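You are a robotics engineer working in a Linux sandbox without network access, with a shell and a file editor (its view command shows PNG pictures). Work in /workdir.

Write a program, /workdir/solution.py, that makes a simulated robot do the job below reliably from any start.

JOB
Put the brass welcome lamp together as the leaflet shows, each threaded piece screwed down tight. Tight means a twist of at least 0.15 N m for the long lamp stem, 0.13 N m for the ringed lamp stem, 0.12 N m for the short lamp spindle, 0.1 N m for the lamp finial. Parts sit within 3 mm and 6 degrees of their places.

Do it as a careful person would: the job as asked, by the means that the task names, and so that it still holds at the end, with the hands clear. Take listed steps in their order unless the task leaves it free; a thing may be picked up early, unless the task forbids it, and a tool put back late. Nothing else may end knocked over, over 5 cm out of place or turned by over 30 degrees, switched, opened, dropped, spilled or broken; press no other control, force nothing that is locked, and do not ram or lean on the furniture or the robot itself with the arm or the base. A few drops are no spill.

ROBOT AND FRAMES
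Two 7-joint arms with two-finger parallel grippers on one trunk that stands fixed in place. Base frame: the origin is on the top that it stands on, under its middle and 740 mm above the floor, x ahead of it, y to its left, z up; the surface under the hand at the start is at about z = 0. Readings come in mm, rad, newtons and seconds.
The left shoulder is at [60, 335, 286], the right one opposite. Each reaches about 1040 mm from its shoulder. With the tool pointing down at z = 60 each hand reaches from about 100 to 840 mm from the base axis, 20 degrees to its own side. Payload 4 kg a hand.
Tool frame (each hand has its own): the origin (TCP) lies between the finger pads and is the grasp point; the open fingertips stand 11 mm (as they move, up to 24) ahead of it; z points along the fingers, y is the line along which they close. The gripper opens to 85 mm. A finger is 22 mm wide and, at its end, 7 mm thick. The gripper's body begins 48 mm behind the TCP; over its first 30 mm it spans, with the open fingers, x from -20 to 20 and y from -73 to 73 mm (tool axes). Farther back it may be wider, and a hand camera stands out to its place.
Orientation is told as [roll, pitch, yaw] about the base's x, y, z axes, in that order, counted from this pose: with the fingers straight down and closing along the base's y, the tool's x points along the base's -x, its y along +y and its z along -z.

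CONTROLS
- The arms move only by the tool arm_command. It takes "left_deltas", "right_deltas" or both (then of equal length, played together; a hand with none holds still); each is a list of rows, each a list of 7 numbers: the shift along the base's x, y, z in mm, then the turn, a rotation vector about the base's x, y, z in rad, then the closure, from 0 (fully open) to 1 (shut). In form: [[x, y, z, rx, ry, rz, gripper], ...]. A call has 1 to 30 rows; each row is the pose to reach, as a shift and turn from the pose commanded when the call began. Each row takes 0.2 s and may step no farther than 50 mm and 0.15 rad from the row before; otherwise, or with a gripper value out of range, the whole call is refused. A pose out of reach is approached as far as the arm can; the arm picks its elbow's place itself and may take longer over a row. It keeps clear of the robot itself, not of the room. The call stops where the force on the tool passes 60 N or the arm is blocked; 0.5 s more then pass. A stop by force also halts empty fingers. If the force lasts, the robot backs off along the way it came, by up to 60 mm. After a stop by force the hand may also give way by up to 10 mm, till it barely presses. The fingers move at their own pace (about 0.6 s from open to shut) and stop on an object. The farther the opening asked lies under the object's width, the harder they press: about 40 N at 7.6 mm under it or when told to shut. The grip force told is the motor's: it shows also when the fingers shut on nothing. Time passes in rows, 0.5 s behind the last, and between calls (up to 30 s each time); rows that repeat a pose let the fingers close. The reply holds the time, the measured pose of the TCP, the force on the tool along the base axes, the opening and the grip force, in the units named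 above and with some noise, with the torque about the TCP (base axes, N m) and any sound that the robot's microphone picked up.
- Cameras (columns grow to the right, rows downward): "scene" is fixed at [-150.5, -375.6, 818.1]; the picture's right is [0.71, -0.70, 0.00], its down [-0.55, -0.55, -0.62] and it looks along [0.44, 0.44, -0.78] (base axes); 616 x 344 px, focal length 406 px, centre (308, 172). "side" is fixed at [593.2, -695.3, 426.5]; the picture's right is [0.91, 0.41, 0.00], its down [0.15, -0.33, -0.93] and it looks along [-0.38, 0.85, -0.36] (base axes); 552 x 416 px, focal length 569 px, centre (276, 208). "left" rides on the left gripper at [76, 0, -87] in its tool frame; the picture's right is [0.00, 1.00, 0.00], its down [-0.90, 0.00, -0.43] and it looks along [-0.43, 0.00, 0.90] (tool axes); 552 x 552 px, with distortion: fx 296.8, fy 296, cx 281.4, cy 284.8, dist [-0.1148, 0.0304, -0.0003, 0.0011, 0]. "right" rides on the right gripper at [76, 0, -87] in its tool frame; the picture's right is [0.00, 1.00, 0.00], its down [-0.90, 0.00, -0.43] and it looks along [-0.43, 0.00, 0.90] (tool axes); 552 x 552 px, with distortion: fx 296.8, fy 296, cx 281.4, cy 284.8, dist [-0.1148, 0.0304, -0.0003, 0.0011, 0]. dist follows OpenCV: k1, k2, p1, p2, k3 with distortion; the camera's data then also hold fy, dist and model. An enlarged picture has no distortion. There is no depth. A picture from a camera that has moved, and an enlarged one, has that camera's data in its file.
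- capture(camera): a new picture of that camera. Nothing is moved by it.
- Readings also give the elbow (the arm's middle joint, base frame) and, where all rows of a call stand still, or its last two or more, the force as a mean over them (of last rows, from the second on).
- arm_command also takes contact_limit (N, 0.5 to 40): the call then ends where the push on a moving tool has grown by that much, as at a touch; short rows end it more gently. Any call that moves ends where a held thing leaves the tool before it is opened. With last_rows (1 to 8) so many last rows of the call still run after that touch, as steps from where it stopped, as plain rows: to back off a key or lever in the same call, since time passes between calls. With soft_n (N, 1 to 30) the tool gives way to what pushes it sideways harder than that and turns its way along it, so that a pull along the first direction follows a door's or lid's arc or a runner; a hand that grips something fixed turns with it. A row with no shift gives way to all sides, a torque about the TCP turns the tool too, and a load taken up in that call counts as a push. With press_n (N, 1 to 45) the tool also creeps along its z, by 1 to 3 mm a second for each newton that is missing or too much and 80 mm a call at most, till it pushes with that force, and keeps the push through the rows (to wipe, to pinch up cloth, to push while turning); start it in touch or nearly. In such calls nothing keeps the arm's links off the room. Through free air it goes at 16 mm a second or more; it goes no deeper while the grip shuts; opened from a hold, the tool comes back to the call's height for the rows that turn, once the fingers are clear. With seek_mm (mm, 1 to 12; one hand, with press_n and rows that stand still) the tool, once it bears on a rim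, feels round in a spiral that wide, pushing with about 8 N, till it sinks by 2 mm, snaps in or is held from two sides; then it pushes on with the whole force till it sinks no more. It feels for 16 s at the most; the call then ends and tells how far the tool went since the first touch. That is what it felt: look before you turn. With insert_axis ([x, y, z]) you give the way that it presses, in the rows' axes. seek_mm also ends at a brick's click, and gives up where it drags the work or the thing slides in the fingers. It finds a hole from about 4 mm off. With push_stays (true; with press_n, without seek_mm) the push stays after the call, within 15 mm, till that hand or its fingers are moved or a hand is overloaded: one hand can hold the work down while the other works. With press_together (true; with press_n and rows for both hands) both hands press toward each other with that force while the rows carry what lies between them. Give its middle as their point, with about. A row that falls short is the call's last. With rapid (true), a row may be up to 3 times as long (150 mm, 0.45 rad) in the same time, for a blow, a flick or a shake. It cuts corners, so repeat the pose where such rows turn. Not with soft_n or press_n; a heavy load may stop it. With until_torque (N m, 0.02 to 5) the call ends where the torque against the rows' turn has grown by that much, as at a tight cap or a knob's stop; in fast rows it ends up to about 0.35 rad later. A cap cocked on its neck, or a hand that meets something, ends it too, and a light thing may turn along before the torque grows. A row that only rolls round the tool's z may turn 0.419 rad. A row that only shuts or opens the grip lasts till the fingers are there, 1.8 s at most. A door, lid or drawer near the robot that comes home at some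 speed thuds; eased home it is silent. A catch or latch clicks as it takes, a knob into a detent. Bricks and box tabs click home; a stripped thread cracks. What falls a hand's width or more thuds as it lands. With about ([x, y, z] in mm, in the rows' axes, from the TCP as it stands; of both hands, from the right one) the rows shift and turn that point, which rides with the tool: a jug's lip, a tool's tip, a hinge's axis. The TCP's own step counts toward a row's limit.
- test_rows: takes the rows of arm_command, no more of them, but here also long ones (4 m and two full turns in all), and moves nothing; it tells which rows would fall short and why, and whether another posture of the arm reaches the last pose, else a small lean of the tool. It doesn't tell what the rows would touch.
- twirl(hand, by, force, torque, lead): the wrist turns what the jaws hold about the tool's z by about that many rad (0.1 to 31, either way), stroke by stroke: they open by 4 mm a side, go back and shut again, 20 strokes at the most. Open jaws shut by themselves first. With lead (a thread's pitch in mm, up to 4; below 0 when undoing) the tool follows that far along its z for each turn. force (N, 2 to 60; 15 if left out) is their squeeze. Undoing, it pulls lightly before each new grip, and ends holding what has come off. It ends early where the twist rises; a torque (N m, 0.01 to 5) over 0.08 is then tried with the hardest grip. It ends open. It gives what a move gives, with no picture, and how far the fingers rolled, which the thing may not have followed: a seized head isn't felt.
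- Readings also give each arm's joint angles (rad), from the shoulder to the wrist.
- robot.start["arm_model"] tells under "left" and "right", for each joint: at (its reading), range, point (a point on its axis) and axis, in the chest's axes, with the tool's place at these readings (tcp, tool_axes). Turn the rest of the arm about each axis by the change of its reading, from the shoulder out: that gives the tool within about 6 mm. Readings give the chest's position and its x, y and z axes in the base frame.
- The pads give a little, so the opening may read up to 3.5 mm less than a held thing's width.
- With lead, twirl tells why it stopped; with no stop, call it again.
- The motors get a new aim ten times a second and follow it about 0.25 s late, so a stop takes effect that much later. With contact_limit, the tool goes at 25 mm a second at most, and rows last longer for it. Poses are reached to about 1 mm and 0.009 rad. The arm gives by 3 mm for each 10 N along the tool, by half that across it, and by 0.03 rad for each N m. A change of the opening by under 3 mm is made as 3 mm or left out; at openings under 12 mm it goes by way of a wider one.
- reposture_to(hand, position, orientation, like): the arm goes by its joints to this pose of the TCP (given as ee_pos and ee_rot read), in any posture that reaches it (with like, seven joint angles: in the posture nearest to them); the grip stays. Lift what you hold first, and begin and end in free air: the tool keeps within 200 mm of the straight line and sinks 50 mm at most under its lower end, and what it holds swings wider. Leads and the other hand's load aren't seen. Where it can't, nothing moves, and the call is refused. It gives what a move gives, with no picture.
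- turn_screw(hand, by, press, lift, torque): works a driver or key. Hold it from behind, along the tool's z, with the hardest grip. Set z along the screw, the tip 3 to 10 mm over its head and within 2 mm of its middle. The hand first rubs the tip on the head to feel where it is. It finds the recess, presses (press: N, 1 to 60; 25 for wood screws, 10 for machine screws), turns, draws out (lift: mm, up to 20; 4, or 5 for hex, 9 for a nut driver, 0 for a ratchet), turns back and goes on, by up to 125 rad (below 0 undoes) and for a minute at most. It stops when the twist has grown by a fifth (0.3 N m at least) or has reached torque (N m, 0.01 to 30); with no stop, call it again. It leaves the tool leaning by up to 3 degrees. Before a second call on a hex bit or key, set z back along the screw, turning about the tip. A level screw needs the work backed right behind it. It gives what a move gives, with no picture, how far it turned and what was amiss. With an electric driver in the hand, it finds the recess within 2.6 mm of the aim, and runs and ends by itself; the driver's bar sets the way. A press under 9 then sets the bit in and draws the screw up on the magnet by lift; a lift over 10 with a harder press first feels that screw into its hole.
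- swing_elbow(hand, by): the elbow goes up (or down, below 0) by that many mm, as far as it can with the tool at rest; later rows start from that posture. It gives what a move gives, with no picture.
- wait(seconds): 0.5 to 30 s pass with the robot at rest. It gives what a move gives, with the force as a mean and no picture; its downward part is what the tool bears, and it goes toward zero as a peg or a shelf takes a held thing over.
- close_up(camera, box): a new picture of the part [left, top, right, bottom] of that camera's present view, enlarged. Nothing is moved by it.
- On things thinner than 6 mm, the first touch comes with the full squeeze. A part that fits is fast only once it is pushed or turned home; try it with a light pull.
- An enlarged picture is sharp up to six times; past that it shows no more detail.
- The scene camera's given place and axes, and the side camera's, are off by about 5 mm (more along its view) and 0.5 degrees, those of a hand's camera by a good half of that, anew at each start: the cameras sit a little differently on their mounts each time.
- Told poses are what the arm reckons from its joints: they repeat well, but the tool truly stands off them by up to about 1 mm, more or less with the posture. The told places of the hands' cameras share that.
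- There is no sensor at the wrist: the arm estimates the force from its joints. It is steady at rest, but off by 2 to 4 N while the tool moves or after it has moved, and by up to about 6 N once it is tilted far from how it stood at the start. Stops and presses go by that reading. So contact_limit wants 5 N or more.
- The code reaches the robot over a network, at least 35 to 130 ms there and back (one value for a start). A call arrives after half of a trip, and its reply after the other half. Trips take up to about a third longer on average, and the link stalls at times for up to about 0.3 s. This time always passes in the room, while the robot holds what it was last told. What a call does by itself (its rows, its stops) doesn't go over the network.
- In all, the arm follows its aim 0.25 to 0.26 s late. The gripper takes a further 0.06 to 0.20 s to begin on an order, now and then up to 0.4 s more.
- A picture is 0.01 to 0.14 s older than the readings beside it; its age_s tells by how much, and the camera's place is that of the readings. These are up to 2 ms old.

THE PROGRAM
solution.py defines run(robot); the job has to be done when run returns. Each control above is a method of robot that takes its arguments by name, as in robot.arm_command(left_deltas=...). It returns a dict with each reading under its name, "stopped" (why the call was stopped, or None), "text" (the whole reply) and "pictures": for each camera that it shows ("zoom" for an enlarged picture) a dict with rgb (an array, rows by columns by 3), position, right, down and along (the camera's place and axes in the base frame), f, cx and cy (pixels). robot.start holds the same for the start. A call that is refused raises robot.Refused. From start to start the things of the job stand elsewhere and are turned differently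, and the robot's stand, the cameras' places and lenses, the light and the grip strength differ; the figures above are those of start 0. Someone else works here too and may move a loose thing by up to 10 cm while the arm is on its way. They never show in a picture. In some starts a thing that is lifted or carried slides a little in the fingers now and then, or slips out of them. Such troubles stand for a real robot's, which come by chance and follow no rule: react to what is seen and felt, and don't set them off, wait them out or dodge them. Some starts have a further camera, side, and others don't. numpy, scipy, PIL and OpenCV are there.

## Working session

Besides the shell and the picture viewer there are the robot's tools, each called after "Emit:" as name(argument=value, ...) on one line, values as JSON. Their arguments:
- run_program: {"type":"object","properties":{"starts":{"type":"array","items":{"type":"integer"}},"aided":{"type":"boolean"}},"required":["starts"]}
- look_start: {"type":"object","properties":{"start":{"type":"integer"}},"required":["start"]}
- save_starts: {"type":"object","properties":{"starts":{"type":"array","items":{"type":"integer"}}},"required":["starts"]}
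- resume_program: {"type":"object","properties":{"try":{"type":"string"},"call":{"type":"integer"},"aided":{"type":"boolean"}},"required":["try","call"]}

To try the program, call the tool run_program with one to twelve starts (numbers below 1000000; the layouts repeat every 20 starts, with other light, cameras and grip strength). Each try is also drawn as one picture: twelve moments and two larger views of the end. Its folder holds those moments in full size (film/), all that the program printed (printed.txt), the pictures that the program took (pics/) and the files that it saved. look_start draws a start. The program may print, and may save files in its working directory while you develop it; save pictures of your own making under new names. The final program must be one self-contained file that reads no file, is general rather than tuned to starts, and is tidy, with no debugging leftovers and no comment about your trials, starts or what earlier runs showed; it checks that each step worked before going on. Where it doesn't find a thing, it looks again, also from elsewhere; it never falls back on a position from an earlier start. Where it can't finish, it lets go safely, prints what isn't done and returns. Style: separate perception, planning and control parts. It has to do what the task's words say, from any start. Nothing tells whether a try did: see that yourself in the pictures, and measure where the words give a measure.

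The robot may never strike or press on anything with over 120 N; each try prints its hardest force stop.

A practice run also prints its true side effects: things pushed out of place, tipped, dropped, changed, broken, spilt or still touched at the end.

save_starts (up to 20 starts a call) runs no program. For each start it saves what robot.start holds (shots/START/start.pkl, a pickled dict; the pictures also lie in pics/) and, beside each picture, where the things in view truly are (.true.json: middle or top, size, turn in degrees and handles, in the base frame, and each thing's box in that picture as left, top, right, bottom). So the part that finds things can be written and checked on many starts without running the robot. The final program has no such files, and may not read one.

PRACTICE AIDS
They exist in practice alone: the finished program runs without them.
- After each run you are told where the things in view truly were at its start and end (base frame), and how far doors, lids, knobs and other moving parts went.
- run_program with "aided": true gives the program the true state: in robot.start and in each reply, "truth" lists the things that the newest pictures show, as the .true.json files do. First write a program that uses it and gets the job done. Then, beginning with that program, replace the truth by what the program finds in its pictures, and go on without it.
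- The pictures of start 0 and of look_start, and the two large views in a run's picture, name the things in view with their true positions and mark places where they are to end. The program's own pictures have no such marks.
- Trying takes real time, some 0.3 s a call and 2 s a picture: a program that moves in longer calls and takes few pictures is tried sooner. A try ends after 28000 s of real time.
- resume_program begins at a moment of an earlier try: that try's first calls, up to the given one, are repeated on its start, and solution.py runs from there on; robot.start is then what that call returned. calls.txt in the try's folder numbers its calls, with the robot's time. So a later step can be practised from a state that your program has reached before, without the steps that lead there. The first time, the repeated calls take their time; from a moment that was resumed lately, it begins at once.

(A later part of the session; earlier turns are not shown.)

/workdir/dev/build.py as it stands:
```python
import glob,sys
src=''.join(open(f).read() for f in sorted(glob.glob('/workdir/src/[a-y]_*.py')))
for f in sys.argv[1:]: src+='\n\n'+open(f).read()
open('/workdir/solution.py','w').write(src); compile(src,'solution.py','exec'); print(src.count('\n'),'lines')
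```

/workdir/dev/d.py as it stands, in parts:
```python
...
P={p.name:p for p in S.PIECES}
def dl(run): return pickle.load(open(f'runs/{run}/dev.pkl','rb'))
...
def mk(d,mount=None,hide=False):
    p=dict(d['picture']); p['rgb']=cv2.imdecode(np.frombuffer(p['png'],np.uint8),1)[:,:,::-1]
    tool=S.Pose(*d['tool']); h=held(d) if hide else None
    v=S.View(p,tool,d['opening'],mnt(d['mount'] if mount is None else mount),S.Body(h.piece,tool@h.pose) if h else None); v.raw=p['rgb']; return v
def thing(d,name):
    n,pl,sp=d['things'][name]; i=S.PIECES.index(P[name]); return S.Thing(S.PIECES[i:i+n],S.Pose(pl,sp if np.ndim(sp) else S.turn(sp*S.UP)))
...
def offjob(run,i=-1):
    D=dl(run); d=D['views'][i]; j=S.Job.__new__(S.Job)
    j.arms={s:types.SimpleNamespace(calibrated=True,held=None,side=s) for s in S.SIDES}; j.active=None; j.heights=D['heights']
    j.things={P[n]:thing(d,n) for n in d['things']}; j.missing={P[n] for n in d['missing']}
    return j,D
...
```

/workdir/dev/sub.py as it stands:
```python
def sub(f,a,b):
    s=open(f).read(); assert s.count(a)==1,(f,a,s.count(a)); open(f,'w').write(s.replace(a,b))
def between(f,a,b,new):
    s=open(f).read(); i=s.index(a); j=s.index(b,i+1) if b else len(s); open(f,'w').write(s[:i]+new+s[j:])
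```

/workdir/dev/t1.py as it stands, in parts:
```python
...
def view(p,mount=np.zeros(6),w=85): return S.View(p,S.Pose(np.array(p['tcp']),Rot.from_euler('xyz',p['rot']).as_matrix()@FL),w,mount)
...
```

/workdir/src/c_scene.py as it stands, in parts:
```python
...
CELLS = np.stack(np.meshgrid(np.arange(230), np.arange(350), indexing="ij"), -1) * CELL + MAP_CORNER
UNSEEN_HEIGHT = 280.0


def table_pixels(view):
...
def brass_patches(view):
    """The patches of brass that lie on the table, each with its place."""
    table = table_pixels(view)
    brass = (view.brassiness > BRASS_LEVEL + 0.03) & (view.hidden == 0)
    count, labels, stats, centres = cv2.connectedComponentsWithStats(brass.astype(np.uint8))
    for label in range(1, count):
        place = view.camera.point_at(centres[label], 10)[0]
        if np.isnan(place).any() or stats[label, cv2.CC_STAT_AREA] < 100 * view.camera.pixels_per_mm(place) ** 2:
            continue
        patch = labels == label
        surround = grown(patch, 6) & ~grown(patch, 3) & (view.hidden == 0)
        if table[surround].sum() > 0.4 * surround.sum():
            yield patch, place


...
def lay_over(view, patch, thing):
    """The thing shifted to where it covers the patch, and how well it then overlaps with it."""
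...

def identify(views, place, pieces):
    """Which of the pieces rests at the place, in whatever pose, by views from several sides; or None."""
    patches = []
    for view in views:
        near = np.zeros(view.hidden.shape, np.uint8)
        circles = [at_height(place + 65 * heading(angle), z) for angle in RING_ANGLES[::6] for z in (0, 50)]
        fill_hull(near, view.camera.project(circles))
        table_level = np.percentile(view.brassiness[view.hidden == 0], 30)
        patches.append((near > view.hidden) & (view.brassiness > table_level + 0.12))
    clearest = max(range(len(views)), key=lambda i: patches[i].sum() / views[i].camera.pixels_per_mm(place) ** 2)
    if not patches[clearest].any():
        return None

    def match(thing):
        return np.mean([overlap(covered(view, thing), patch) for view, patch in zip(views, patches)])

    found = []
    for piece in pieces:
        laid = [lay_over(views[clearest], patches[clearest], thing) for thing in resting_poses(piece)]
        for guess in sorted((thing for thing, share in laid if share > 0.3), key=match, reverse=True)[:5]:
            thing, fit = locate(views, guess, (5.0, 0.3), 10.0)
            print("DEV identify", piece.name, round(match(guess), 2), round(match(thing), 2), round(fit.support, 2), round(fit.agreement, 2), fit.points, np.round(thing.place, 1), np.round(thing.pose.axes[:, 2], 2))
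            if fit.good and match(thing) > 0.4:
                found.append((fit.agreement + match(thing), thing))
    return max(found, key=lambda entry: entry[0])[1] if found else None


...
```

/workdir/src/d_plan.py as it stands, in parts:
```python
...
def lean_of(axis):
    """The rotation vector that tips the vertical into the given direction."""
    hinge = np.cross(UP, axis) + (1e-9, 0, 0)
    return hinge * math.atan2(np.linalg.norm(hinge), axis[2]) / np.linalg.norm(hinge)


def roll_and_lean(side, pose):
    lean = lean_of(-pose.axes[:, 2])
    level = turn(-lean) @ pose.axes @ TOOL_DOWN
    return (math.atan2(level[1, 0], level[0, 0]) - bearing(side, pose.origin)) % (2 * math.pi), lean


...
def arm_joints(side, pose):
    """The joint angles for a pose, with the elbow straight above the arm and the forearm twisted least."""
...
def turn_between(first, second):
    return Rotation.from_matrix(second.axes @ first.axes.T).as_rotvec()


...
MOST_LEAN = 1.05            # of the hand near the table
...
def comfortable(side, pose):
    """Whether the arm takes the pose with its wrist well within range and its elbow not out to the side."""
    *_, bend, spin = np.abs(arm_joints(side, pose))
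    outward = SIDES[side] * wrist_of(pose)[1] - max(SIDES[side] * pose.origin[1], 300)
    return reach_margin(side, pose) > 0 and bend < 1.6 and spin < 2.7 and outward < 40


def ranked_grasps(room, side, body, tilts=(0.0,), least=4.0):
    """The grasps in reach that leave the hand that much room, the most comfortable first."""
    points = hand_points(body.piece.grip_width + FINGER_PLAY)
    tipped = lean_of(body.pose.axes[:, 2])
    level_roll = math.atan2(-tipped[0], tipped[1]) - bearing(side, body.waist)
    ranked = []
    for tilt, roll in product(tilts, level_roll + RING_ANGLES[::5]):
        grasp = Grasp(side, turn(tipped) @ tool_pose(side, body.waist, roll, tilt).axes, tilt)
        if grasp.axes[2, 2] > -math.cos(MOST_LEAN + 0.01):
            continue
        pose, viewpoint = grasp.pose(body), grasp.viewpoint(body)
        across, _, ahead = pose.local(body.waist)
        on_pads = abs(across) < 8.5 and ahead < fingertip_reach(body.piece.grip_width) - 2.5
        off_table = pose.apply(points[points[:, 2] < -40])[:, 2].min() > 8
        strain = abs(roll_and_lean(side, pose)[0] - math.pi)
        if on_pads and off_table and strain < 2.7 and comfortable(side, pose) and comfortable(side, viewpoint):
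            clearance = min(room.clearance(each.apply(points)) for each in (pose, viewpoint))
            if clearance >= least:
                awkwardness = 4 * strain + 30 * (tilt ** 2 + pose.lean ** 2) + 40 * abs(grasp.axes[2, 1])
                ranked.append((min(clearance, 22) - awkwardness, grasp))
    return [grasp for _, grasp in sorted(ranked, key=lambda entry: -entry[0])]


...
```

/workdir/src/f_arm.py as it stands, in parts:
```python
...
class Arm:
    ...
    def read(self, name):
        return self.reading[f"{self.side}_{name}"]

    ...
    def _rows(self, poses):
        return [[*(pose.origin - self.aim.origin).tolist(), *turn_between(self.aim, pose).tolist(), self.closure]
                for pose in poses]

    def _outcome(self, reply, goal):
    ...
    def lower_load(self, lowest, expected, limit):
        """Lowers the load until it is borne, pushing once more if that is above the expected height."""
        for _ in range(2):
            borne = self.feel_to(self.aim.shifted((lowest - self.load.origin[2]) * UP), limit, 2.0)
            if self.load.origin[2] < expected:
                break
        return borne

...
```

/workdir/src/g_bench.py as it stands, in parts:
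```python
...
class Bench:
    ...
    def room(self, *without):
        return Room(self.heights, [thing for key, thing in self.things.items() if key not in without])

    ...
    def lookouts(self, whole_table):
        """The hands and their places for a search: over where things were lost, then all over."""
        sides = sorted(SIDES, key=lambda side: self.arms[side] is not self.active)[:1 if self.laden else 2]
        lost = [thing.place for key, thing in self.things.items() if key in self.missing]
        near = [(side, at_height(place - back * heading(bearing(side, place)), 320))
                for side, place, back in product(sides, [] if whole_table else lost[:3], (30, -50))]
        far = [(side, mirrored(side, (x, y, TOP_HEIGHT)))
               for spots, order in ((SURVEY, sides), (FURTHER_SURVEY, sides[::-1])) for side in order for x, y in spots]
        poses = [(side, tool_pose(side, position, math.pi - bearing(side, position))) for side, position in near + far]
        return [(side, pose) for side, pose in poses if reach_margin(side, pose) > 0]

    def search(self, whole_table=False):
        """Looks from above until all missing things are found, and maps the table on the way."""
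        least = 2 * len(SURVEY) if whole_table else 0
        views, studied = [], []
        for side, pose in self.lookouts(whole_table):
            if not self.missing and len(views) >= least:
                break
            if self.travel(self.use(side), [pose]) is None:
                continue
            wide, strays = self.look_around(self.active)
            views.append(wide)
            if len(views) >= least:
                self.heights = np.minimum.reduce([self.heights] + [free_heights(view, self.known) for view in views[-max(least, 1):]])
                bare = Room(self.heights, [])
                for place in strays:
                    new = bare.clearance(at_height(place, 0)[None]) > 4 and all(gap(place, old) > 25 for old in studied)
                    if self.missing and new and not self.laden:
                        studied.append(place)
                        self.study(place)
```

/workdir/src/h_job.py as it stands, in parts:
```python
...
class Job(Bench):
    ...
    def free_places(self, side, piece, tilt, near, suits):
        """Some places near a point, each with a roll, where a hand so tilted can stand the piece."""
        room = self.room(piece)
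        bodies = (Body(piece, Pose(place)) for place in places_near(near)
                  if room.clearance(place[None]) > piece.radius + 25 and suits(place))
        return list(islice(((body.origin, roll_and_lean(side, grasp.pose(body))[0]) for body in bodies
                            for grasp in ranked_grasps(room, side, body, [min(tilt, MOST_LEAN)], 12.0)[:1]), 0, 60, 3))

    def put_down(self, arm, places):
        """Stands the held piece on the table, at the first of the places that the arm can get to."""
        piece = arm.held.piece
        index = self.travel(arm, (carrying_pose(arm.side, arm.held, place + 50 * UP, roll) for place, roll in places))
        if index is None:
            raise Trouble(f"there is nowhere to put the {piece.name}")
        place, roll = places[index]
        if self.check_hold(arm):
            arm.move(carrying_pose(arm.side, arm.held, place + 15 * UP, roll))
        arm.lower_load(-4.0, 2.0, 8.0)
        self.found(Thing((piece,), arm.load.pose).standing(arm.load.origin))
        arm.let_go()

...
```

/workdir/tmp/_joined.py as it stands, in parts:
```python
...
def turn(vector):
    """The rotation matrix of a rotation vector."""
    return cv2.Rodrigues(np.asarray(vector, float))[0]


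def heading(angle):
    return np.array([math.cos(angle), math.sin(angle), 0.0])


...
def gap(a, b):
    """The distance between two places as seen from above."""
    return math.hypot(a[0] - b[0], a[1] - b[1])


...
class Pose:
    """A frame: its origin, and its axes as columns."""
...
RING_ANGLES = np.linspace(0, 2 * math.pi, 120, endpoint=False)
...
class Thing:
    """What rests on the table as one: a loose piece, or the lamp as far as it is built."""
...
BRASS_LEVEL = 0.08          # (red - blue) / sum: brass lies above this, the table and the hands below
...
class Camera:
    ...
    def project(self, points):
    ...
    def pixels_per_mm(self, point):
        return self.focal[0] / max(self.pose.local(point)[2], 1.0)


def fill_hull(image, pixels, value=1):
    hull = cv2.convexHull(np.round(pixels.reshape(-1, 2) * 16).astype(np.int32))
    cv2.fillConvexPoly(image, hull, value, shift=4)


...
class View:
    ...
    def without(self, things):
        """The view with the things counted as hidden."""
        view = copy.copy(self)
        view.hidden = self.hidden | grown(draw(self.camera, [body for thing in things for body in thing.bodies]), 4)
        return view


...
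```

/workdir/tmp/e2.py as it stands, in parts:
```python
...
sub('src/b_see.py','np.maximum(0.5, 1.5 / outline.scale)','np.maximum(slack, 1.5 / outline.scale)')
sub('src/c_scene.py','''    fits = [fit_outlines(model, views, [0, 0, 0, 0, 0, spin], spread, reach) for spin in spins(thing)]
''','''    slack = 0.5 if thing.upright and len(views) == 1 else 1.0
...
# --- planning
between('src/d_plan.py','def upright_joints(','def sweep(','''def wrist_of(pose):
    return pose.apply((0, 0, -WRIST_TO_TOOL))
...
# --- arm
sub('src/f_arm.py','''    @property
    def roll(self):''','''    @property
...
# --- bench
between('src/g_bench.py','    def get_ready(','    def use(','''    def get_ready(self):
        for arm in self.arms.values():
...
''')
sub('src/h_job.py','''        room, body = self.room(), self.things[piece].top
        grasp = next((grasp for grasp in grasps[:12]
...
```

View /workdir/tmp/m1.png

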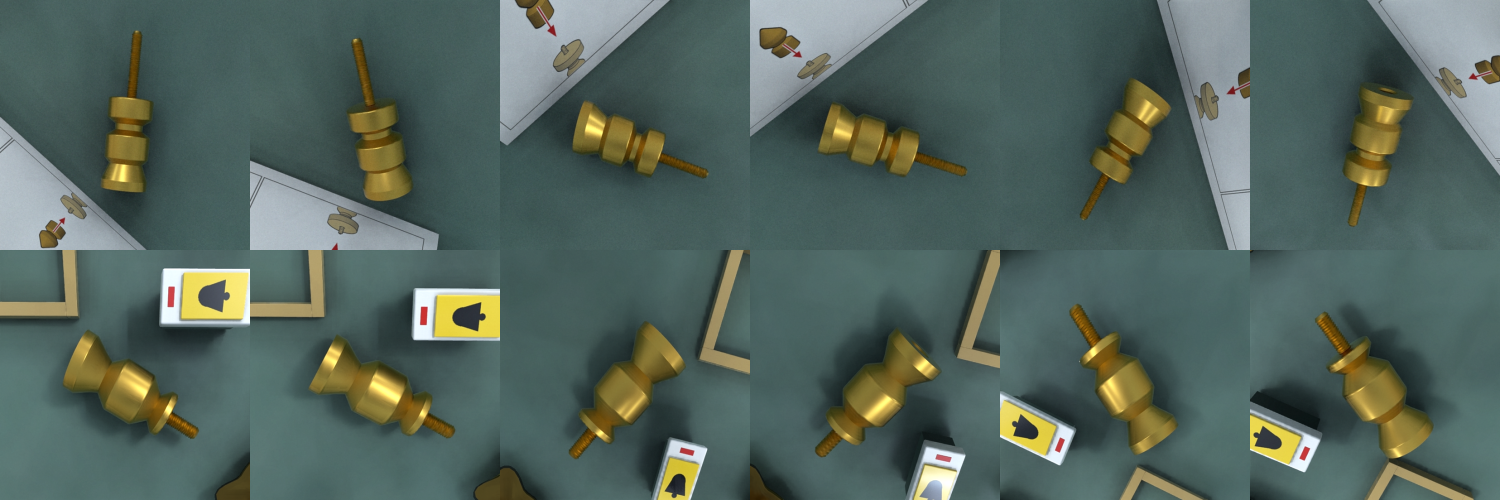

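```bash
cd /workdir && cat > tmp/e4.py <<'EOF'
import sys; sys.path.insert(0,'dev')
from sub import sub, between
between('src/c_scene.py','def identify(','    def match(thing):','''def patch_at(view, place):
    """The patch of brass that covers the most of the place in the view."""
    near = np.zeros(view.hidden.shape, np.uint8)
    fill_hull(near, view.camera.project([place + 25 * heading(angle) for angle in RING_ANGLES[::6]]))
    brass = (view.brassiness > BRASS_LEVEL) & (view.hidden == 0)
    labels = cv2.connectedComponents(brass.astype(np.uint8))[1]
    return brass & (labels == np.argmax(np.bincount(labels[brass & (near > 0)], minlength=1)))


def identify(views, place, pieces):
    """Which of the pieces rests at the place, in whatever pose, by views from several sides; or None."""
    patches = [patch_at(view, place) for view in views]
    areas = [patch.sum() / view.camera.pixels_per_mm(place) ** 2 for view, patch in zip(views, patches)]
    typical = np.argsort(areas)[len(views) // 2]
    if areas[typical] < LEAST_PATCH:
        return None

''')
sub('src/c_scene.py','lay_over(views[clearest], patches[clearest], thing)','lay_over(views[typical], patches[typical], thing)')
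sub('src/c_scene.py','if fit.good and match(thing) > 0.4:','if fit.good and fit.points > 150 and match(thing) > 0.5:')
sub('src/c_scene.py','''UNSEEN_HEIGHT = 280.0
''','''UNSEEN_HEIGHT = 280.0
LEAST_PATCH = 100.0         # square mm of brass that are worth a look
''')
sub('src/c_scene.py','< 100 * view.camera.pixels_per_mm(place) ** 2:','< LEAST_PATCH * view.camera.pixels_per_mm(place) ** 2:')
sub('src/g_bench.py','''                for place in strays:
''','''                lost = [thing.place for key, thing in self.things.items() if key in self.missing]
                for place in sorted(strays, key=lambda place: min((gap(place, old) for old in lost), default=0)):
''')
# rotation vectors that run on past half a turn
sub('src/f_arm.py','''        return [[*(pose.origin - self.aim.origin).tolist(), *turn_between(self.aim, pose).tolist(), self.closure]
                for pose in poses]
''','''        """The poses as shifts and turns from the aim; the turns run on past half a circle."""
        rows, last = [], np.zeros(3)
        for pose in poses:
            short = turn_between(self.aim, pose)
            long = short * (1 - 2 * math.pi / max(np.linalg.norm(short), 1e-6))
            last = min(short, long, key=lambda vector: np.linalg.norm(vector - last))
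            rows.append([*(pose.origin - self.aim.origin).tolist(), *last.tolist(), self.closure])
        return rows
''')
sub('src/d_plan.py','tilts=(0.0,), least=4.0):','tilts=(0.0,), least=4.0, most_strain=3.3):')
sub('src/d_plan.py','''        strain = abs(roll_and_lean(side, pose)[0] - math.pi)
''','''        strain = np.abs(arm_joints(side, pose)[4::2]).sum()
''')
sub('src/d_plan.py','strain < 2.7 and','strain < most_strain and')
sub('src/d_plan.py','spin < 2.7 and','spin < 2.5 and')
sub('src/h_job.py','[min(tilt, MOST_LEAN)], 12.0)','[min(tilt, MOST_LEAN)], 12.0, 1.3)')
sub('src/h_job.py','arm.lower_load(-4.0, 2.0, 8.0)','arm.lower_load(-15.0, 2.0, 8.0)')
EOF
python3 tmp/e4.py && python3 dev/build.py dev/hooks.py dev/lying.py && cat > tmp/v1.py <<'EOF'
exec(open('dev/d.py').read())
for run,rng,pl in (('019_start28',range(102,108),(412,62,10)),('019_start21',range(54,60),(399,-249,10)),('018_start20',range(172,178),(334,156,10)),('019_start28',range(136,142),(257,-268,10))):
    V=dl(run)['views']; d=V[rng[0]]
    views=[mk(V[i]).without([thing(d,n) for n in d['things'] if n not in d['missing']]) for i in rng]
    t0=time.time(); t=S.identify(views,np.array(pl,float),[P[n] for n in d['missing']]); print(run,t and t.place,time.time()-t0)
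j,D=offjob('019_start22')
t=S.Thing((S.RINGED_STEM,),S.Pose(np.array([354,264,13.]),S.turn(S.lean_of(np.array([-1,-.1,-.01])))))
for side in S.SIDES: print(side,[(tilt,len(S.ranked_grasps(j.room(S.RINGED_STEM),side,t.top,[tilt],0.))) for tilt in S.TILTS if S.ranked_grasps(j.room(S.RINGED_STEM),side,t.top,[tilt],0.)])
EOF
python3 tmp/v1.py | cut -c1-120
```

```text
1838 lines
DEV identify ringed lamp stem 0.86 0.93 1.0 1.0 1383 [434.3  78.4  12.8] [-0.82 -0.57 -0.  ]
DEV identify ringed lamp stem 0.73 0.19 0.15 0.16 119 [430.9  73.7  16.6] [ 0.21  0.68 -0.7 ]
DEV identify ringed lamp stem 0.72 0.93 0.98 0.98 1372 [434.5  78.4  13.7] [-0.83 -0.56 -0.05]
DEV identify ringed lamp stem 0.6 0.46 0.16 0.21 219 [394.5  52.3  12.9] [ 0.94  0.29 -0.2 ]
DEV identify ringed lamp stem 0.58 0.32 0.1 0.14 118 [433.7  76.8  13.4] [-0.84  0.   -0.54]
019_start28 [434.28411514  78.36308288  12.83065605] 1.6317212581634521
DEV identify long lamp stem 0.76 0.91 0.99 0.99 1366 [ 426.9 -264.8   14.5] [-0.87  0.49  0.01]
DEV identify long lamp stem 0.68 0.08 0.09 0.12 78 [ 428.1 -267.2   18.5] [-0.3  -0.95 -0.1 ]
DEV identify long lamp stem 0.66 0.91 0.99 0.99 1364 [ 426.9 -264.8   14.5] [-0.87  0.49  0.  ]
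DEV identify long lamp stem 0.66 0.77 0.47 0.57 633 [ 426.6 -264.6   16.8] [-0.82  0.47 -0.32]
DEV identify long lamp stem 0.65 0.15 0.11 0.14 147 [ 428.2 -262.    14.1] [-0.79 -0.46  0.4 ]
019_start21 [ 426.85572565 -264.78015982   14.47831694] 1.5092177391052246
DEV identify short lamp spindle 0.87 0.92 0.95 0.95 915 [333.3 172.   14.6] [ 0.03 -0.99 -0.16]
DEV identify short lamp spindle 0.78 0.76 0.45 0.48 439 [333.7 172.   12.3] [-0.04 -0.99  0.15]
DEV identify short lamp spindle 0.74 0.92 0.95 0.95 920 [333.2 172.   14.6] [ 0.03 -0.99 -0.16]
DEV identify short lamp spindle 0.67 0.72 0.45 0.51 282 [332.5 166.9   2.8] [ 0.12 -0.57  0.81]
DEV identify short lamp spindle 0.65 0.76 0.54 0.56 425 [333.2 169.7   6. ] [ 0.04 -0.79  0.62]
018_start20 [333.22428651 172.00155627  14.55290578] 1.3156347274780273
DEV identify ringed lamp stem 0.49 0.63 0.51 0.58 228 [ 251.9 -235.8   19. ] [ 0.68 -0.71 -0.16]
DEV identify ringed lamp stem 0.47 0.44 0.24 0.26 139 [ 300.1 -275.1   14.1] [-0.88  0.47  0.09]
DEV identify ringed lamp stem 0.43 0.56 0.38 0.41 184 [ 252.8 -237.    15. ] [ 0.61 -0.62  0.49]
DEV identify ringed lamp stem 0.42 0.49 0.15 0.16 74 [ 254.4 -236.2   11.5] [ 0.5  -0.68  0.54]
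DEV identify ringed lamp stem 0.41 0.42 0.36 0.38 127 [ 277.3 -265.5    1.6] [-0.36  0.55  0.76]
019_start28 None 1.2269439697265625
left []
right []
```

```bash
cd /workdir && python3 dev/build.py dev/hooks.py
```

```text
1787 lines
```

Emit:
run_program(starts=[30,31,32,33,34,35,36,37,38,39,43,49])

```text
start 30: the program ran to its end; ended at 1135 s after 434 calls; force stops 0; side effects: none; picture: runs/020_start30/film.png
truly, at the start (base frame, mm): lamp foot middle [355.0, -147.0, 30.0], turned -14.0 degrees; lamp drip dish middle [294.0, 110.0, 8.0], turned -15.0 degrees; wide lamp collar middle [302.0, -304.0, 6.0], turned 122.0 degrees; lamp oil bowl middle [428.0, -314.0, 12.0], turned -95.0 degrees; small lamp collar middle [216.0, -133.0, 6.0], turned -175.0 degrees; long lamp stem middle [406.0, 32.0, 40.0], turned -96.0 degrees; ringed lamp stem middle [136.0, 218.0, 40.0], turned 104.0 degrees; short lamp spindle middle [522.0, 129.0, 25.0], turned -85.0 degrees; lamp finial middle [267.0, -26.0, 24.0], turned -101.0 degrees; lamp leaflet middle [660.0, -104.0, 133.0], turned -91.0 degrees; bell push module middle [360.0, -490.0, 17.0], turned -90.0 degrees; cover frame middle [455.0, -560.0, 4.0], turned -90.0 degrees; pilot light module middle [360.0, -560.0, 16.0], turned -90.0 degrees; switch module middle [270.0, -490.0, 17.0], turned -90.0 degrees; switch module middle [270.0, -560.0, 17.0], turned -90.0 degrees; fuse holder module middle [360.0, -630.0, 18.0], turned -90.0 degrees
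truly, at the end (base frame, mm): lamp foot middle [355.0, -147.0, 30.0], turned -18.0 degrees; lamp drip dish middle [354.0, -147.0, 43.0], turned -46.0 degrees; wide lamp collar middle [356.0, -147.0, 116.0], turned 158.0 degrees; lamp oil bowl middle [351.0, -150.0, 181.0], turned -60.0 degrees; small lamp collar middle [355.0, -147.0, 227.0], turned 79.0 degrees; long lamp stem middle [355.0, -147.0, 91.0], turned -134.0 degrees; ringed lamp stem middle [355.0, -147.0, 162.0], turned 126.0 degrees; short lamp spindle middle [355.0, -147.0, 217.0], turned 161.0 degrees; lamp finial middle [355.0, -147.0, 256.0], turned -166.0 degrees; switch module middle [270.0, -490.0, 17.0], turned -90.0 degrees; bell push module middle [360.0, -490.0, 17.0], turned -90.0 degrees; switch module middle [270.0, -560.0, 17.0], turned -90.0 degrees; pilot light module middle [360.0, -560.0, 16.0], turned -90.0 degrees; switch module middle [270.0, -630.0, 17.0], turned -90.0 degrees
                                                                                                                                                                                                                                                                                                                                                                                                                                                                                                                                                                                                                                                                                                                                                                                                                                                                                                                                                                                                                                                                                                                                                                                                                                                                                                                                                                                                                                                                       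                                                                                                                                                                                                                                                                                                                                                                                                                                                                                                                                                                                                                                                                                                                                                                                                                                                                                                                                                                                                                                                                                     .
END 1134.5 lamp finial elbows 351 363

start 31: the program ran to its end; ended at 1156 s after 409 calls; force stops 0; side effects: none; picture: runs/020_start31/film.png
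truly, at the start (base frame, mm): lamp foot middle [348.0, 44.0, 30.0], turned -80.0 degrees; lamp drip dish middle [174.0, -9.0, 8.0], turned 146.0 degrees; wide lamp collar middle [265.0, -205.0, 6.0], turned 16.0 degrees; lamp oil bowl middle [434.0, -201.0, 12.0], turned -49.0 degrees; small lamp collar middle [244.0, 189.0, 6.0], turned 160.0 degrees; long lamp stem middle [383.0, 179.0, 40.0], turned 38.0 degrees; ringed lamp stem middle [93.0, 118.0, 40.0], turned -103.0 degrees; short lamp spindle middle [361.0, 333.0, 25.0], turned 73.0 degrees; lamp finial middle [455.0, -94.0, 24.0], turned -63.0 degrees; lamp leaflet middle [655.0, 20.0, 133.0], turned -89.0 degrees; bell push module middle [360.0, -390.0, 17.0], turned -90.0 degrees; cover frame middle [455.0, -460.0, 4.0], turned -90.0 degrees; pilot light module middle [360.0, -460.0, 16.0], turned -90.0 degrees; switch module middle [270.0, -390.0, 17.0], turned -90.0 degrees; switch module middle [270.0, -460.0, 17.0], turned -90.0 degrees; fuse holder module middle [360.0, -530.0, 18.0], turned -90.0 degrees
truly, at the end (base frame, mm): lamp foot middle [348.0, 44.0, 30.0], turned -82.0 degrees; lamp drip dish middle [349.0, 44.0, 43.0], turned 121.0 degrees; wide lamp collar middle [349.0, 44.0, 116.0], turned 45.0 degrees; lamp oil bowl middle [348.0, 40.0, 181.0], turned -13.0 degrees; small lamp collar middle [348.0, 44.0, 227.0], turned 136.0 degrees; long lamp stem middle [348.0, 44.0, 91.0], turned 7.0 degrees; ringed lamp stem middle [348.0, 44.0, 162.0], turned -166.0 degrees; short lamp spindle middle [348.0, 44.0, 217.0], turned -6.0 degrees; lamp finial middle [348.0, 44.0, 256.0], turned -75.0 degrees; switch module middle [270.0, -390.0, 17.0], turned -90.0 degrees; switch module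 middle [270.0, -460.0, 17.0], turned -90.0 degrees; bell push module middle [360.0, -390.0, 17.0], turned -90.0 degrees; pilot light module middle [360.0, -460.0, 16.0], turned -90.0 degrees; switch module middle [270.0, -530.0, 17.0], turned -90.0 degrees; fuse holder module middle [360.0, -530.0, 18.0], turned -90.0 degrees; cover frame middle [455.0, -460.0, 4.0], turned -90.0 degrees
                                                                                                                                                                                                                                                                                                                                                                                                                                                                                                                                                                                                                                                                                                                                                                                                                                                                                                                                                                                                                                                                                                                                                                                                                                                                                                                                                                                                                                                                                                                                                                                                                                                                                                                                                                                                                                                                                                                                                                                                                                                                                        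                                                                                                                                                                                                                                                                                                                                                                                                                                                                    .
END 1155.5 lamp finial elbows 353 423

start 32: the program ran to its end; ended at 1131 s after 439 calls; force stops 0; side effects: none; picture: runs/020_start32/film.png
truly, at the start (base frame, mm): lamp foot middle [311.0, -159.0, 30.0], turned 20.0 degrees; lamp drip dish middle [217.0, 214.0, 8.0], turned -106.0 degrees; wide lamp collar middle [186.0, -19.0, 6.0], turned -158.0 degrees; lamp oil bowl middle [474.0, 261.0, 12.0], turned 43.0 degrees; small lamp collar middle [349.0, 127.0, 6.0], turned 3.0 degrees; long lamp stem middle [295.0, 11.0, 40.0], turned -167.0 degrees; ringed lamp stem middle [356.0, 430.0, 40.0], turned 159.0 degrees; short lamp spindle middle [369.0, 301.0, 25.0], turned -77.0 degrees; lamp finial middle [464.0, 74.0, 24.0], turned -24.0 degrees; lamp leaflet middle [669.0, 75.0, 133.0], turned -90.0 degrees; bell push module middle [360.0, -340.0, 17.0], turned -90.0 degrees; switch module middle [270.0, -340.0, 17.0], turned -90.0 degrees; cover frame middle [455.0, -410.0, 4.0], turned -90.0 degrees; pilot light module middle [360.0, -410.0, 16.0], turned -90.0 degrees; switch module middle [270.0, -410.0, 17.0], turned -90.0 degrees
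truly, at the end (base frame, mm): lamp foot middle [311.0, -158.0, 30.0], turned 16.0 degrees; lamp drip dish middle [311.0, -158.0, 43.0], turned -160.0 degrees; wide lamp collar middle [311.0, -158.0, 116.0], turned -153.0 degrees; lamp oil bowl middle [308.0, -163.0, 181.0], turned -26.0 degrees; small lamp collar middle [310.0, -158.0, 227.0], turned -29.0 degrees; long lamp stem middle [311.0, -158.0, 91.0], turned 141.0 degrees; ringed lamp stem middle [311.0, -158.0, 162.0], turned 58.0 degrees; short lamp spindle middle [311.0, -158.0, 217.0], turned -176.0 degrees; lamp finial middle [311.0, -158.0, 256.0], turned -88.0 degrees; switch module middle [270.0, -410.0, 17.0], turned -90.0 degrees; switch module middle [270.0, -340.0, 17.0], turned -90.0 degrees; pilot light module middle [360.0, -410.0, 16.0], turned -90.0 degrees; switch module middle [270.0, -480.0, 17.0], turned -90.0 degrees; bell push module middle [360.0, -340.0, 17.0], turned -90.0 degrees; fuse holder module middle [360.0, -480.0, 18.0], turned -90.0 degrees; cover frame middle [455.0, -410.0, 4.0], turned -90.0 degrees
                                                                                                                                                                                                                                                                                                                                                                                                                                                                                                                                                                                                                                                                                                                                                                                                                                                                                                                                                                                                                                                                                                                                                                                                                                                                                                                                 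                                                                                                                                                                                                                                                                                                                                                                                                                                                                                                                                                                                                                                                                                                                                                                                                                                                                                                                                                                                                                                                                                                                                                                                                                           .
END 1131.4 lamp finial elbows 396 354

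start 33: the program ran to its end; ended at 1906 s after 746 calls; force stops 0; side effects: none; picture: runs/020_start33/film.png
truly, at the start (base frame, mm): lamp foot middle [204.0, 141.0, 30.0], turned -100.0 degrees; lamp drip dish middle [89.0, -159.0, 8.0], turned -155.0 degrees; wide lamp collar middle [190.0, -242.0, 6.0], turned 21.0 degrees; lamp oil bowl middle [389.0, -176.0, 12.0], turned 86.0 degrees; small lamp collar middle [336.0, 60.0, 6.0], turned 55.0 degrees; long lamp stem middle [423.0, 27.0, 40.0], turned 24.0 degrees; ringed lamp stem middle [256.0, 38.0, 40.0], turned -145.0 degrees; short lamp spindle middle [91.0, 86.0, 25.0], turned -109.0 degrees; lamp finial middle [235.0, -65.0, 24.0], turned 176.0 degrees; lamp leaflet middle [449.0, 204.0, 133.0], turned -46.0 degrees; bell push module middle [530.0, -304.0, 17.0], turned -45.0 degrees; switch module middle [467.0, -368.0, 17.0], turned -45.0 degrees; pilot light module middle [580.0, -354.0, 16.0], turned -45.0 degrees; cover frame middle [647.0, -286.0, 4.0], turned -45.0 degrees; switch module middle [516.0, -417.0, 17.0], turned -45.0 degrees; fuse holder module middle [629.0, -403.0, 18.0], turned -45.0 degrees
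truly, at the end (base frame, mm): lamp foot middle [204.0, 194.0, 30.0], turned -101.0 degrees; lamp drip dish middle [204.0, 194.0, 43.0], turned 178.0 degrees; wide lamp collar middle [204.0, 195.0, 116.0], turned 107.0 degrees; lamp oil bowl middle [208.0, 197.0, 181.0], turned 122.0 degrees; small lamp collar middle [203.0, 194.0, 227.0], turned 46.0 degrees; long lamp stem middle [204.0, 194.0, 91.0], turned 18.0 degrees; ringed lamp stem middle [204.0, 194.0, 162.0], turned -155.0 degrees; short lamp spindle middle [204.0, 194.0, 217.0], turned -161.0 degrees; lamp finial middle [345.0, 129.0, 12.0], turned 70.0 degrees; lamp leaflet middle [449.0, 204.0, 133.0], turned -46.0 degrees; switch module middle [467.0, -368.0, 17.0], turned -45.0 degrees; switch module middle [516.0, -417.0, 17.0], turned -45.0 degrees
                                                                                                                                                                                                                                                                                                                                                                                                                                                                                                                                                                                                                                                                                                                                                                                                                                                                                                                                                                                                                                                                                                                                                                                                                                                                                                                                                                                                                                                                                                                                                                                                                               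                                                                                                                                                                                                                                                                                                                                                                                                                                                                                                                                                                                                                                                                                                                                                                                                                                                                                                                       .
END 1905.8 small lamp collar elbows 413 377

start 34: the program ran to its end; ended at 1054 s after 398 calls; force stops 0; side effects: none; picture: runs/020_start34/film.png
truly, at the start (base frame, mm): lamp foot middle [361.0, 109.0, 30.0], turned 56.0 degrees; lamp drip dish middle [128.0, 172.0, 8.0], turned 22.0 degrees; wide lamp collar middle [237.0, 5.0, 6.0], turned -178.0 degrees; lamp oil bowl middle [415.0, -422.0, 12.0], turned 63.0 degrees; small lamp collar middle [317.0, -26.0, 6.0], turned 46.0 degrees; long lamp stem middle [351.0, -98.0, 40.0], turned 43.0 degrees; ringed lamp stem middle [233.0, -243.0, 40.0], turned 90.0 degrees; short lamp spindle middle [248.0, -164.0, 25.0], turned -110.0 degrees; lamp finial middle [415.0, -259.0, 24.0], turned -109.0 degrees; lamp leaflet middle [594.0, -60.0, 133.0], turned -90.0 degrees; bell push module middle [310.0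, -540.0, 17.0], turned -90.0 degrees; switch module middle [220.0, -540.0, 17.0], turned -90.0 degrees
truly, at the end (base frame, mm): lamp foot middle [361.0, 109.0, 30.0], turned 55.0 degrees; lamp drip dish middle [360.0, 109.0, 43.0], turned -13.0 degrees; wide lamp collar middle [361.0, 109.0, 116.0], turned -153.0 degrees; lamp oil bowl middle [364.0, 112.0, 181.0], turned 131.0 degrees; small lamp collar middle [360.0, 109.0, 227.0], turned 70.0 degrees; long lamp stem middle [361.0, 109.0, 91.0], turned 37.0 degrees; ringed lamp stem middle [361.0, 109.0, 162.0], turned -120.0 degrees; short lamp spindle middle [361.0, 109.0, 217.0], turned -105.0 degrees; lamp finial middle [361.0, 109.0, 256.0], turned -109.0 degrees; bell push module middle [310.0, -540.0, 17.0], turned -90.0 degrees; switch module middle [220.0, -540.0, 17.0], turned -90.0 degrees; pilot light module middle [310.0, -610.0, 16.0], turned -90.0 degrees; switch module middle [220.0, -610.0, 17.0], turned -90.0 degrees
                                                                                                                                                                                                                                                                                                                                                                                                                                                                                                                                                                                                                                                                                                                                                                                                                                                                                                                                                                                                                                                                                                                                                                                                                                                                                                                                                                                                                                          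                                                                                                                                                                                                                                                                                                                                                                                                                                                                                                                                                                                                                                                                                                                                                                                                                                                                                                                                                                                                                                                                                                                  .
END 1054.4 lamp finial elbows 416 515

start 35: the program ran to its end; ended at 1337 s after 559 calls; force stops 0; side effects: none; picture: runs/020_start35/film.png
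truly, at the start (base frame, mm): lamp foot middle [184.0, -152.0, 30.0], turned -34.0 degrees; lamp drip dish middle [249.0, 159.0, 8.0], turned 70.0 degrees; wide lamp collar middle [187.0, -304.0, 6.0], turned 106.0 degrees; lamp oil bowl middle [362.0, -334.0, 12.0], turned 85.0 degrees; small lamp collar middle [403.0, -62.0, 6.0], turned -100.0 degrees; long lamp stem middle [233.0, 4.0, 40.0], turned -67.0 degrees; ringed lamp stem middle [361.0, 166.0, 40.0], turned 50.0 degrees; short lamp spindle middle [388.0, 253.0, 25.0], turned -154.0 degrees; lamp finial middle [374.0, -182.0, 24.0], turned 21.0 degrees; cover frame middle [405.0, -510.0, 4.0], turned -90.0 degrees; lamp leaflet middle [588.0, -120.0, 133.0], turned -91.0 degrees; bell push module middle [310.0, -440.0, 17.0], turned -90.0 degrees; pilot light module middle [310.0, -510.0, 16.0], turned -90.0 degrees; fuse holder module middle [310.0, -580.0, 18.0], turned -90.0 degrees; switch module middle [220.0, -440.0, 17.0], turned -90.0 degrees; switch module middle [220.0, -510.0, 17.0], turned -90.0 degrees
truly, at the end (base frame, mm): lamp foot middle [185.0, -152.0, 30.0], turned -39.0 degrees; lamp drip dish middle [185.0, -152.0, 43.0], turned 39.0 degrees; wide lamp collar middle [185.0, -152.0, 116.0], turned 109.0 degrees; lamp oil bowl middle [189.0, -156.0, 181.0], turned 47.0 degrees; small lamp collar middle [185.0, -152.0, 227.0], turned -120.0 degrees; long lamp stem middle [185.0, -152.0, 91.0], turned 158.0 degrees; ringed lamp stem middle [185.0, -152.0, 162.0], turned -21.0 degrees; short lamp spindle middle [185.0, -152.0, 217.0], turned 111.0 degrees; lamp finial middle [185.0, -152.0, 256.0], turned -37.0 degrees; bell push module middle [310.0, -440.0, 17.0], turned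 -90.0 degrees; switch module middle [220.0, -440.0, 17.0], turned -90.0 degrees; pilot light module middle [310.0, -510.0, 16.0], turned -90.0 degrees; switch module middle [220.0, -510.0, 17.0], turned -90.0 degrees; fuse holder module middle [310.0, -580.0, 18.0], turned -90.0 degrees; cover frame middle [405.0, -510.0, 4.0], turned -90.0 degrees; switch module middle [220.0, -580.0, 17.0], turned -90.0 degrees
                                                                                                                                                                                                                                                                                                                                                                                                                                                                                                                                                                                                                                                                                                                                                                                                                                                                                                                                                                                                                                                                                                                                                                                                                                                                                                                                                                                                                                                                                                                                                                                                                                                                                                                                                                                                                                                                                                                                                                                                                                                              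                                                                                                                                                                                                                                                                                                                                                                                                                                                                                              .
END 1336.6 lamp finial elbows 365 346

start 36: the program ran to its end; ended at 1089 s after 405 calls; force stops 0; side effects: none; picture: runs/020_start36/film.png
truly, at the start (base frame, mm): lamp foot middle [362.0, 303.0, 30.0], turned 154.0 degrees; lamp drip dish middle [63.0, 159.0, 8.0], turned 111.0 degrees; wide lamp collar middle [386.0, 49.0, 6.0], turned -70.0 degrees; lamp oil bowl middle [319.0, -149.0, 12.0], turned -60.0 degrees; small lamp collar middle [119.0, -12.0, 6.0], turned -175.0 degrees; long lamp stem middle [195.0, 114.0, 40.0], turned -83.0 degrees; ringed lamp stem middle [277.0, 104.0, 40.0], turned 79.0 degrees; short lamp spindle middle [337.0, 427.0, 25.0], turned -83.0 degrees; lamp finial middle [323.0, 62.0, 24.0], turned -175.0 degrees; lamp leaflet middle [585.0, 167.0, 133.0], turned -92.0 degrees; bell push module middle [310.0, -340.0, 17.0], turned -90.0 degrees
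truly, at the end (base frame, mm): lamp foot middle [361.0, 303.0, 30.0], turned 150.0 degrees; lamp drip dish middle [362.0, 302.0, 43.0], turned 130.0 degrees; wide lamp collar middle [361.0, 303.0, 116.0], turned -49.0 degrees; lamp oil bowl middle [361.0, 298.0, 181.0], turned -7.0 degrees; small lamp collar middle [362.0, 303.0, 227.0], turned -140.0 degrees; long lamp stem middle [361.0, 303.0, 91.0], turned -52.0 degrees; ringed lamp stem middle [361.0, 303.0, 162.0], turned 97.0 degrees; short lamp spindle middle [361.0, 303.0, 217.0], turned 153.0 degrees; lamp finial middle [361.0, 303.0, 256.0], turned -173.0 degrees; pilot light module middle [310.0, -410.0, 16.0], turned -90.0 degrees; bell push module middle [310.0, -340.0, 17.0], turned -90.0 degrees; switch module middle [220.0, -410.0, 17.0], turned -90.0 degrees; fuse holder module middle [310.0, -480.0, 18.0], turned -90.0 degrees; switch module middle [220.0, -340.0, 17.0], turned -90.0 degrees; switch module middle [220.0, -480.0, 17.0], turned -90.0 degrees; cover frame middle [405.0, -410.0, 4.0], turned -90.0 degrees
                                                                                                                                                                                                                                                                                                                                                                                                                                                                                                                                                                                                                                                                                                                                                                                                                                                                                                                                                                                                                                                                                                                                                                                                                                                                                                                                           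                                                                                                                                                                                                                                                                                                                                                                                                                                                                                                                                                                                                                                                                                                                                                                                                                                                                                                                                                                                                                                                                                                                                                                                                                 .
END 1088.9 lamp finial elbows 556 367

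start 37: the program ran to its end; ended at 3197 s after 1877 calls; force stops 1, the hardest at 67 N; side effects: none; picture: runs/020_start37/film.png
truly, at the start (base frame, mm): lamp foot middle [116.0, 106.0, 30.0], turned -83.0 degrees; lamp drip dish middle [393.0, 448.0, 8.0], turned -92.0 degrees; wide lamp collar middle [238.0, -148.0, 6.0], turned 53.0 degrees; lamp oil bowl middle [422.0, -163.0, 12.0], turned 114.0 degrees; small lamp collar middle [338.0, 105.0, 6.0], turned 109.0 degrees; long lamp stem middle [370.0, 233.0, 40.0], turned 38.0 degrees; ringed lamp stem middle [413.0, 49.0, 40.0], turned 71.0 degrees; short lamp spindle middle [251.0, 171.0, 25.0], turned -137.0 degrees; lamp finial middle [259.0, 113.0, 24.0], turned -102.0 degrees; lamp leaflet middle [645.0, 124.0, 133.0], turned -94.0 degrees; bell push module middle [360.0, -290.0, 17.0], turned -90.0 degrees; switch module middle [270.0, -290.0, 17.0], turned -90.0 degrees; pilot light module middle [360.0, -360.0, 16.0], turned -90.0 degrees
truly, at the end (base frame, mm): lamp foot middle [120.0, 106.0, 30.0], turned -87.0 degrees; lamp drip dish middle [121.0, 107.0, 43.0], turned -118.0 degrees; wide lamp collar middle [121.0, 106.0, 116.0], turned 87.0 degrees; lamp oil bowl middle [363.0, -212.0, 39.0], turned -124.0 degrees; small lamp collar middle [338.0, 105.0, 6.0], turned 109.0 degrees; long lamp stem middle [120.0, 106.0, 91.0], turned 38.0 degrees; ringed lamp stem middle [344.0, -224.0, 28.0], turned 118.0 degrees; short lamp spindle middle [397.0, -206.0, 52.0], turned 126.0 degrees; lamp finial middle [259.0, 113.0, 24.0], turned -102.0 degrees; switch module middle [270.0, -430.0, 17.0], turned -90.0 degrees; switch module middle [270.0, -360.0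, 17.0], turned -90.0 degrees; fuse holder module middle [360.0, -430.0, 18.0], turned -90.0 degrees; pilot light module middle [360.0, -360.0, 16.0], turned -90.0 degrees; switch module middle [270.0, -290.0, 17.0], turned -90.0 degrees; bell push module middle [360.0, -290.0, 17.0], turned -90.0 degrees; switchboard box middle [350.0, -595.0, 20.0], turned -90.0 degrees
                                                                                                                                                                                                                                                                                                                                                                                                                                                                                                                                                                                                                                                                                                                                                                                                                                                                                                                                                                                                                                                                                                                                                                                                                                                                                                                                                                                                                                                                                                                                                                                                                                                                                                                                                                                                                                                                                                                                                                                                                                                                                                         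                                                                                                                                                                                                                                                                                                                                                                                                                                                 .
END 3197.0 lamp oil bowl elbows 462 621

start 38: the program ran to its end; ended at 1077 s after 367 calls; force stops 0; side effects: none; picture: runs/020_start38/film.png
truly, at the start (base frame, mm): lamp foot middle [158.0, -16.0, 30.0], turned -104.0 degrees; lamp drip dish middle [343.0, 182.0, 8.0], turned 77.0 degrees; wide lamp collar middle [362.0, -141.0, 6.0], turned -125.0 degrees; lamp oil bowl middle [311.0, 25.0, 12.0], turned 152.0 degrees; small lamp collar middle [146.0, 113.0, 6.0], turned 28.0 degrees; long lamp stem middle [436.0, 14.0, 40.0], turned 117.0 degrees; ringed lamp stem middle [494.0, -119.0, 40.0], turned 92.0 degrees; short lamp spindle middle [466.0, 159.0, 25.0], turned 46.0 degrees; lamp finial middle [466.0, 111.0, 24.0], turned -158.0 degrees; lamp leaflet middle [642.0, 127.0, 133.0], turned -94.0 degrees; bell push module middle [360.0, -390.0, 17.0], turned -90.0 degrees; cover frame middle [455.0, -460.0, 4.0], turned -90.0 degrees; pilot light module middle [360.0, -460.0, 16.0], turned -90.0 degrees; switch module middle [270.0, -390.0, 17.0], turned -90.0 degrees; switch module middle [270.0, -460.0, 17.0], turned -90.0 degrees; fuse holder module middle [360.0, -530.0, 18.0], turned -90.0 degrees
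truly, at the end (base frame, mm): lamp foot middle [158.0, -16.0, 30.0], turned -104.0 degrees; lamp drip dish middle [159.0, -16.0, 43.0], turned 89.0 degrees; wide lamp collar middle [158.0, -15.0, 116.0], turned -83.0 degrees; lamp oil bowl middle [159.0, -10.0, 181.0], turned 162.0 degrees; small lamp collar middle [158.0, -15.0, 227.0], turned 27.0 degrees; long lamp stem middle [158.0, -16.0, 91.0], turned 126.0 degrees; ringed lamp stem middle [158.0, -16.0, 162.0], turned 142.0 degrees; short lamp spindle middle [158.0, -16.0, 217.0], turned 11.0 degrees; lamp finial middle [158.0, -16.0, 256.0], turned -67.0 degrees; switch module middle [270.0, -390.0, 17.0], turned -90.0 degrees; switch module middle [270.0, -460.0, 17.0], turned -90.0 degrees; bell push module middle [360.0, -390.0, 17.0], turned -90.0 degrees; pilot light module middle [360.0, -460.0, 16.0], turned -90.0 degrees; switch module middle [270.0, -530.0, 17.0], turned -90.0 degrees; fuse holder module middle [360.0, -530.0, 18.0], turned -90.0 degrees; cover frame middle [455.0, -460.0, 4.0], turned -90.0 degrees
                                                                                                                                                                                                                                                                                                                                                                                                                                                                                                                                                                                                                                                                                                                                                                                                                                                                                                                                                                                                                                                                                                                                                                                                                                                                                                                                             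                                                                                                                                                                                                                                                                                                                                                                                                                                                                                                                                                                                                                                                                                                                                                                                                                                                                                                                                                                                                                                                                                                                                                                                                               .
END 1077.5 lamp finial elbows 338 449

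start 39: the program ran to its end; ended at 1140 s after 433 calls; force stops 0; side effects: none; picture: runs/020_start39/film.png
truly, at the start (base frame, mm): lamp foot middle [436.0, 299.0, 30.0], turned -132.0 degrees; lamp drip dish middle [204.0, -58.0, 8.0], turned -38.0 degrees; wide lamp collar middle [203.0, -219.0, 6.0], turned -5.0 degrees; lamp oil bowl middle [385.0, -150.0, 12.0], turned 81.0 degrees; small lamp collar middle [322.0, 151.0, 6.0], turned 5.0 degrees; long lamp stem middle [345.0, 63.0, 40.0], turned 109.0 degrees; ringed lamp stem middle [305.0, 337.0, 40.0], turned 85.0 degrees; short lamp spindle middle [461.0, 13.0, 25.0], turned 3.0 degrees; lamp finial middle [199.0, 133.0, 24.0], turned 37.0 degrees; lamp leaflet middle [659.0, 65.0, 133.0], turned -90.0 degrees
truly, at the end (base frame, mm): lamp foot middle [436.0, 299.0, 30.0], turned -135.0 degrees; lamp drip dish middle [436.0, 300.0, 43.0], turned 30.0 degrees; wide lamp collar middle [436.0, 299.0, 116.0], turned 67.0 degrees; lamp oil bowl middle [440.0, 303.0, 181.0], turned 135.0 degrees; small lamp collar middle [436.0, 299.0, 227.0], turned 30.0 degrees; long lamp stem middle [436.0, 299.0, 91.0], turned 126.0 degrees; ringed lamp stem middle [436.0, 299.0, 162.0], turned 0.0 degrees; short lamp spindle middle [436.0, 299.0, 217.0], turned 13.0 degrees; lamp finial middle [436.0, 299.0, 256.0], turned 60.0 degrees; switch module middle [270.0, -410.0, 17.0], turned -90.0 degrees; switch module middle [270.0, -340.0, 17.0], turned -90.0 degrees; pilot light module middle [360.0, -410.0, 16.0], turned -90.0 degrees; switch module middle [270.0, -480.0, 17.0], turned -90.0 degrees; bell push module middle [360.0, -340.0, 17.0], turned -90.0 degrees; fuse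 holder module middle [360.0, -480.0, 18.0], turned -90.0 degrees; cover frame middle [455.0, -410.0, 4.0], turned -90.0 degrees
                                                                                                                                                                                                                                                                                                                                                                                                                                                                                                                                                                                                                                                                                                                                                                                                                                                                                                                                                                                                                                                                                                                                                                                                                                                                                                                                                                                                                                                                                                                                                                                                                                                                                                                                                                                                                                                                                                                                                                                                                                                                                                                                                                                                                                                                                                                                                               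                                                                                                                                                                                             .
END 1139.5 lamp finial elbows 544 402

start 43: the program ran to its end; ended at 1048 s after 381 calls; force stops 0; side effects: none; picture: runs/020_start43/film.png
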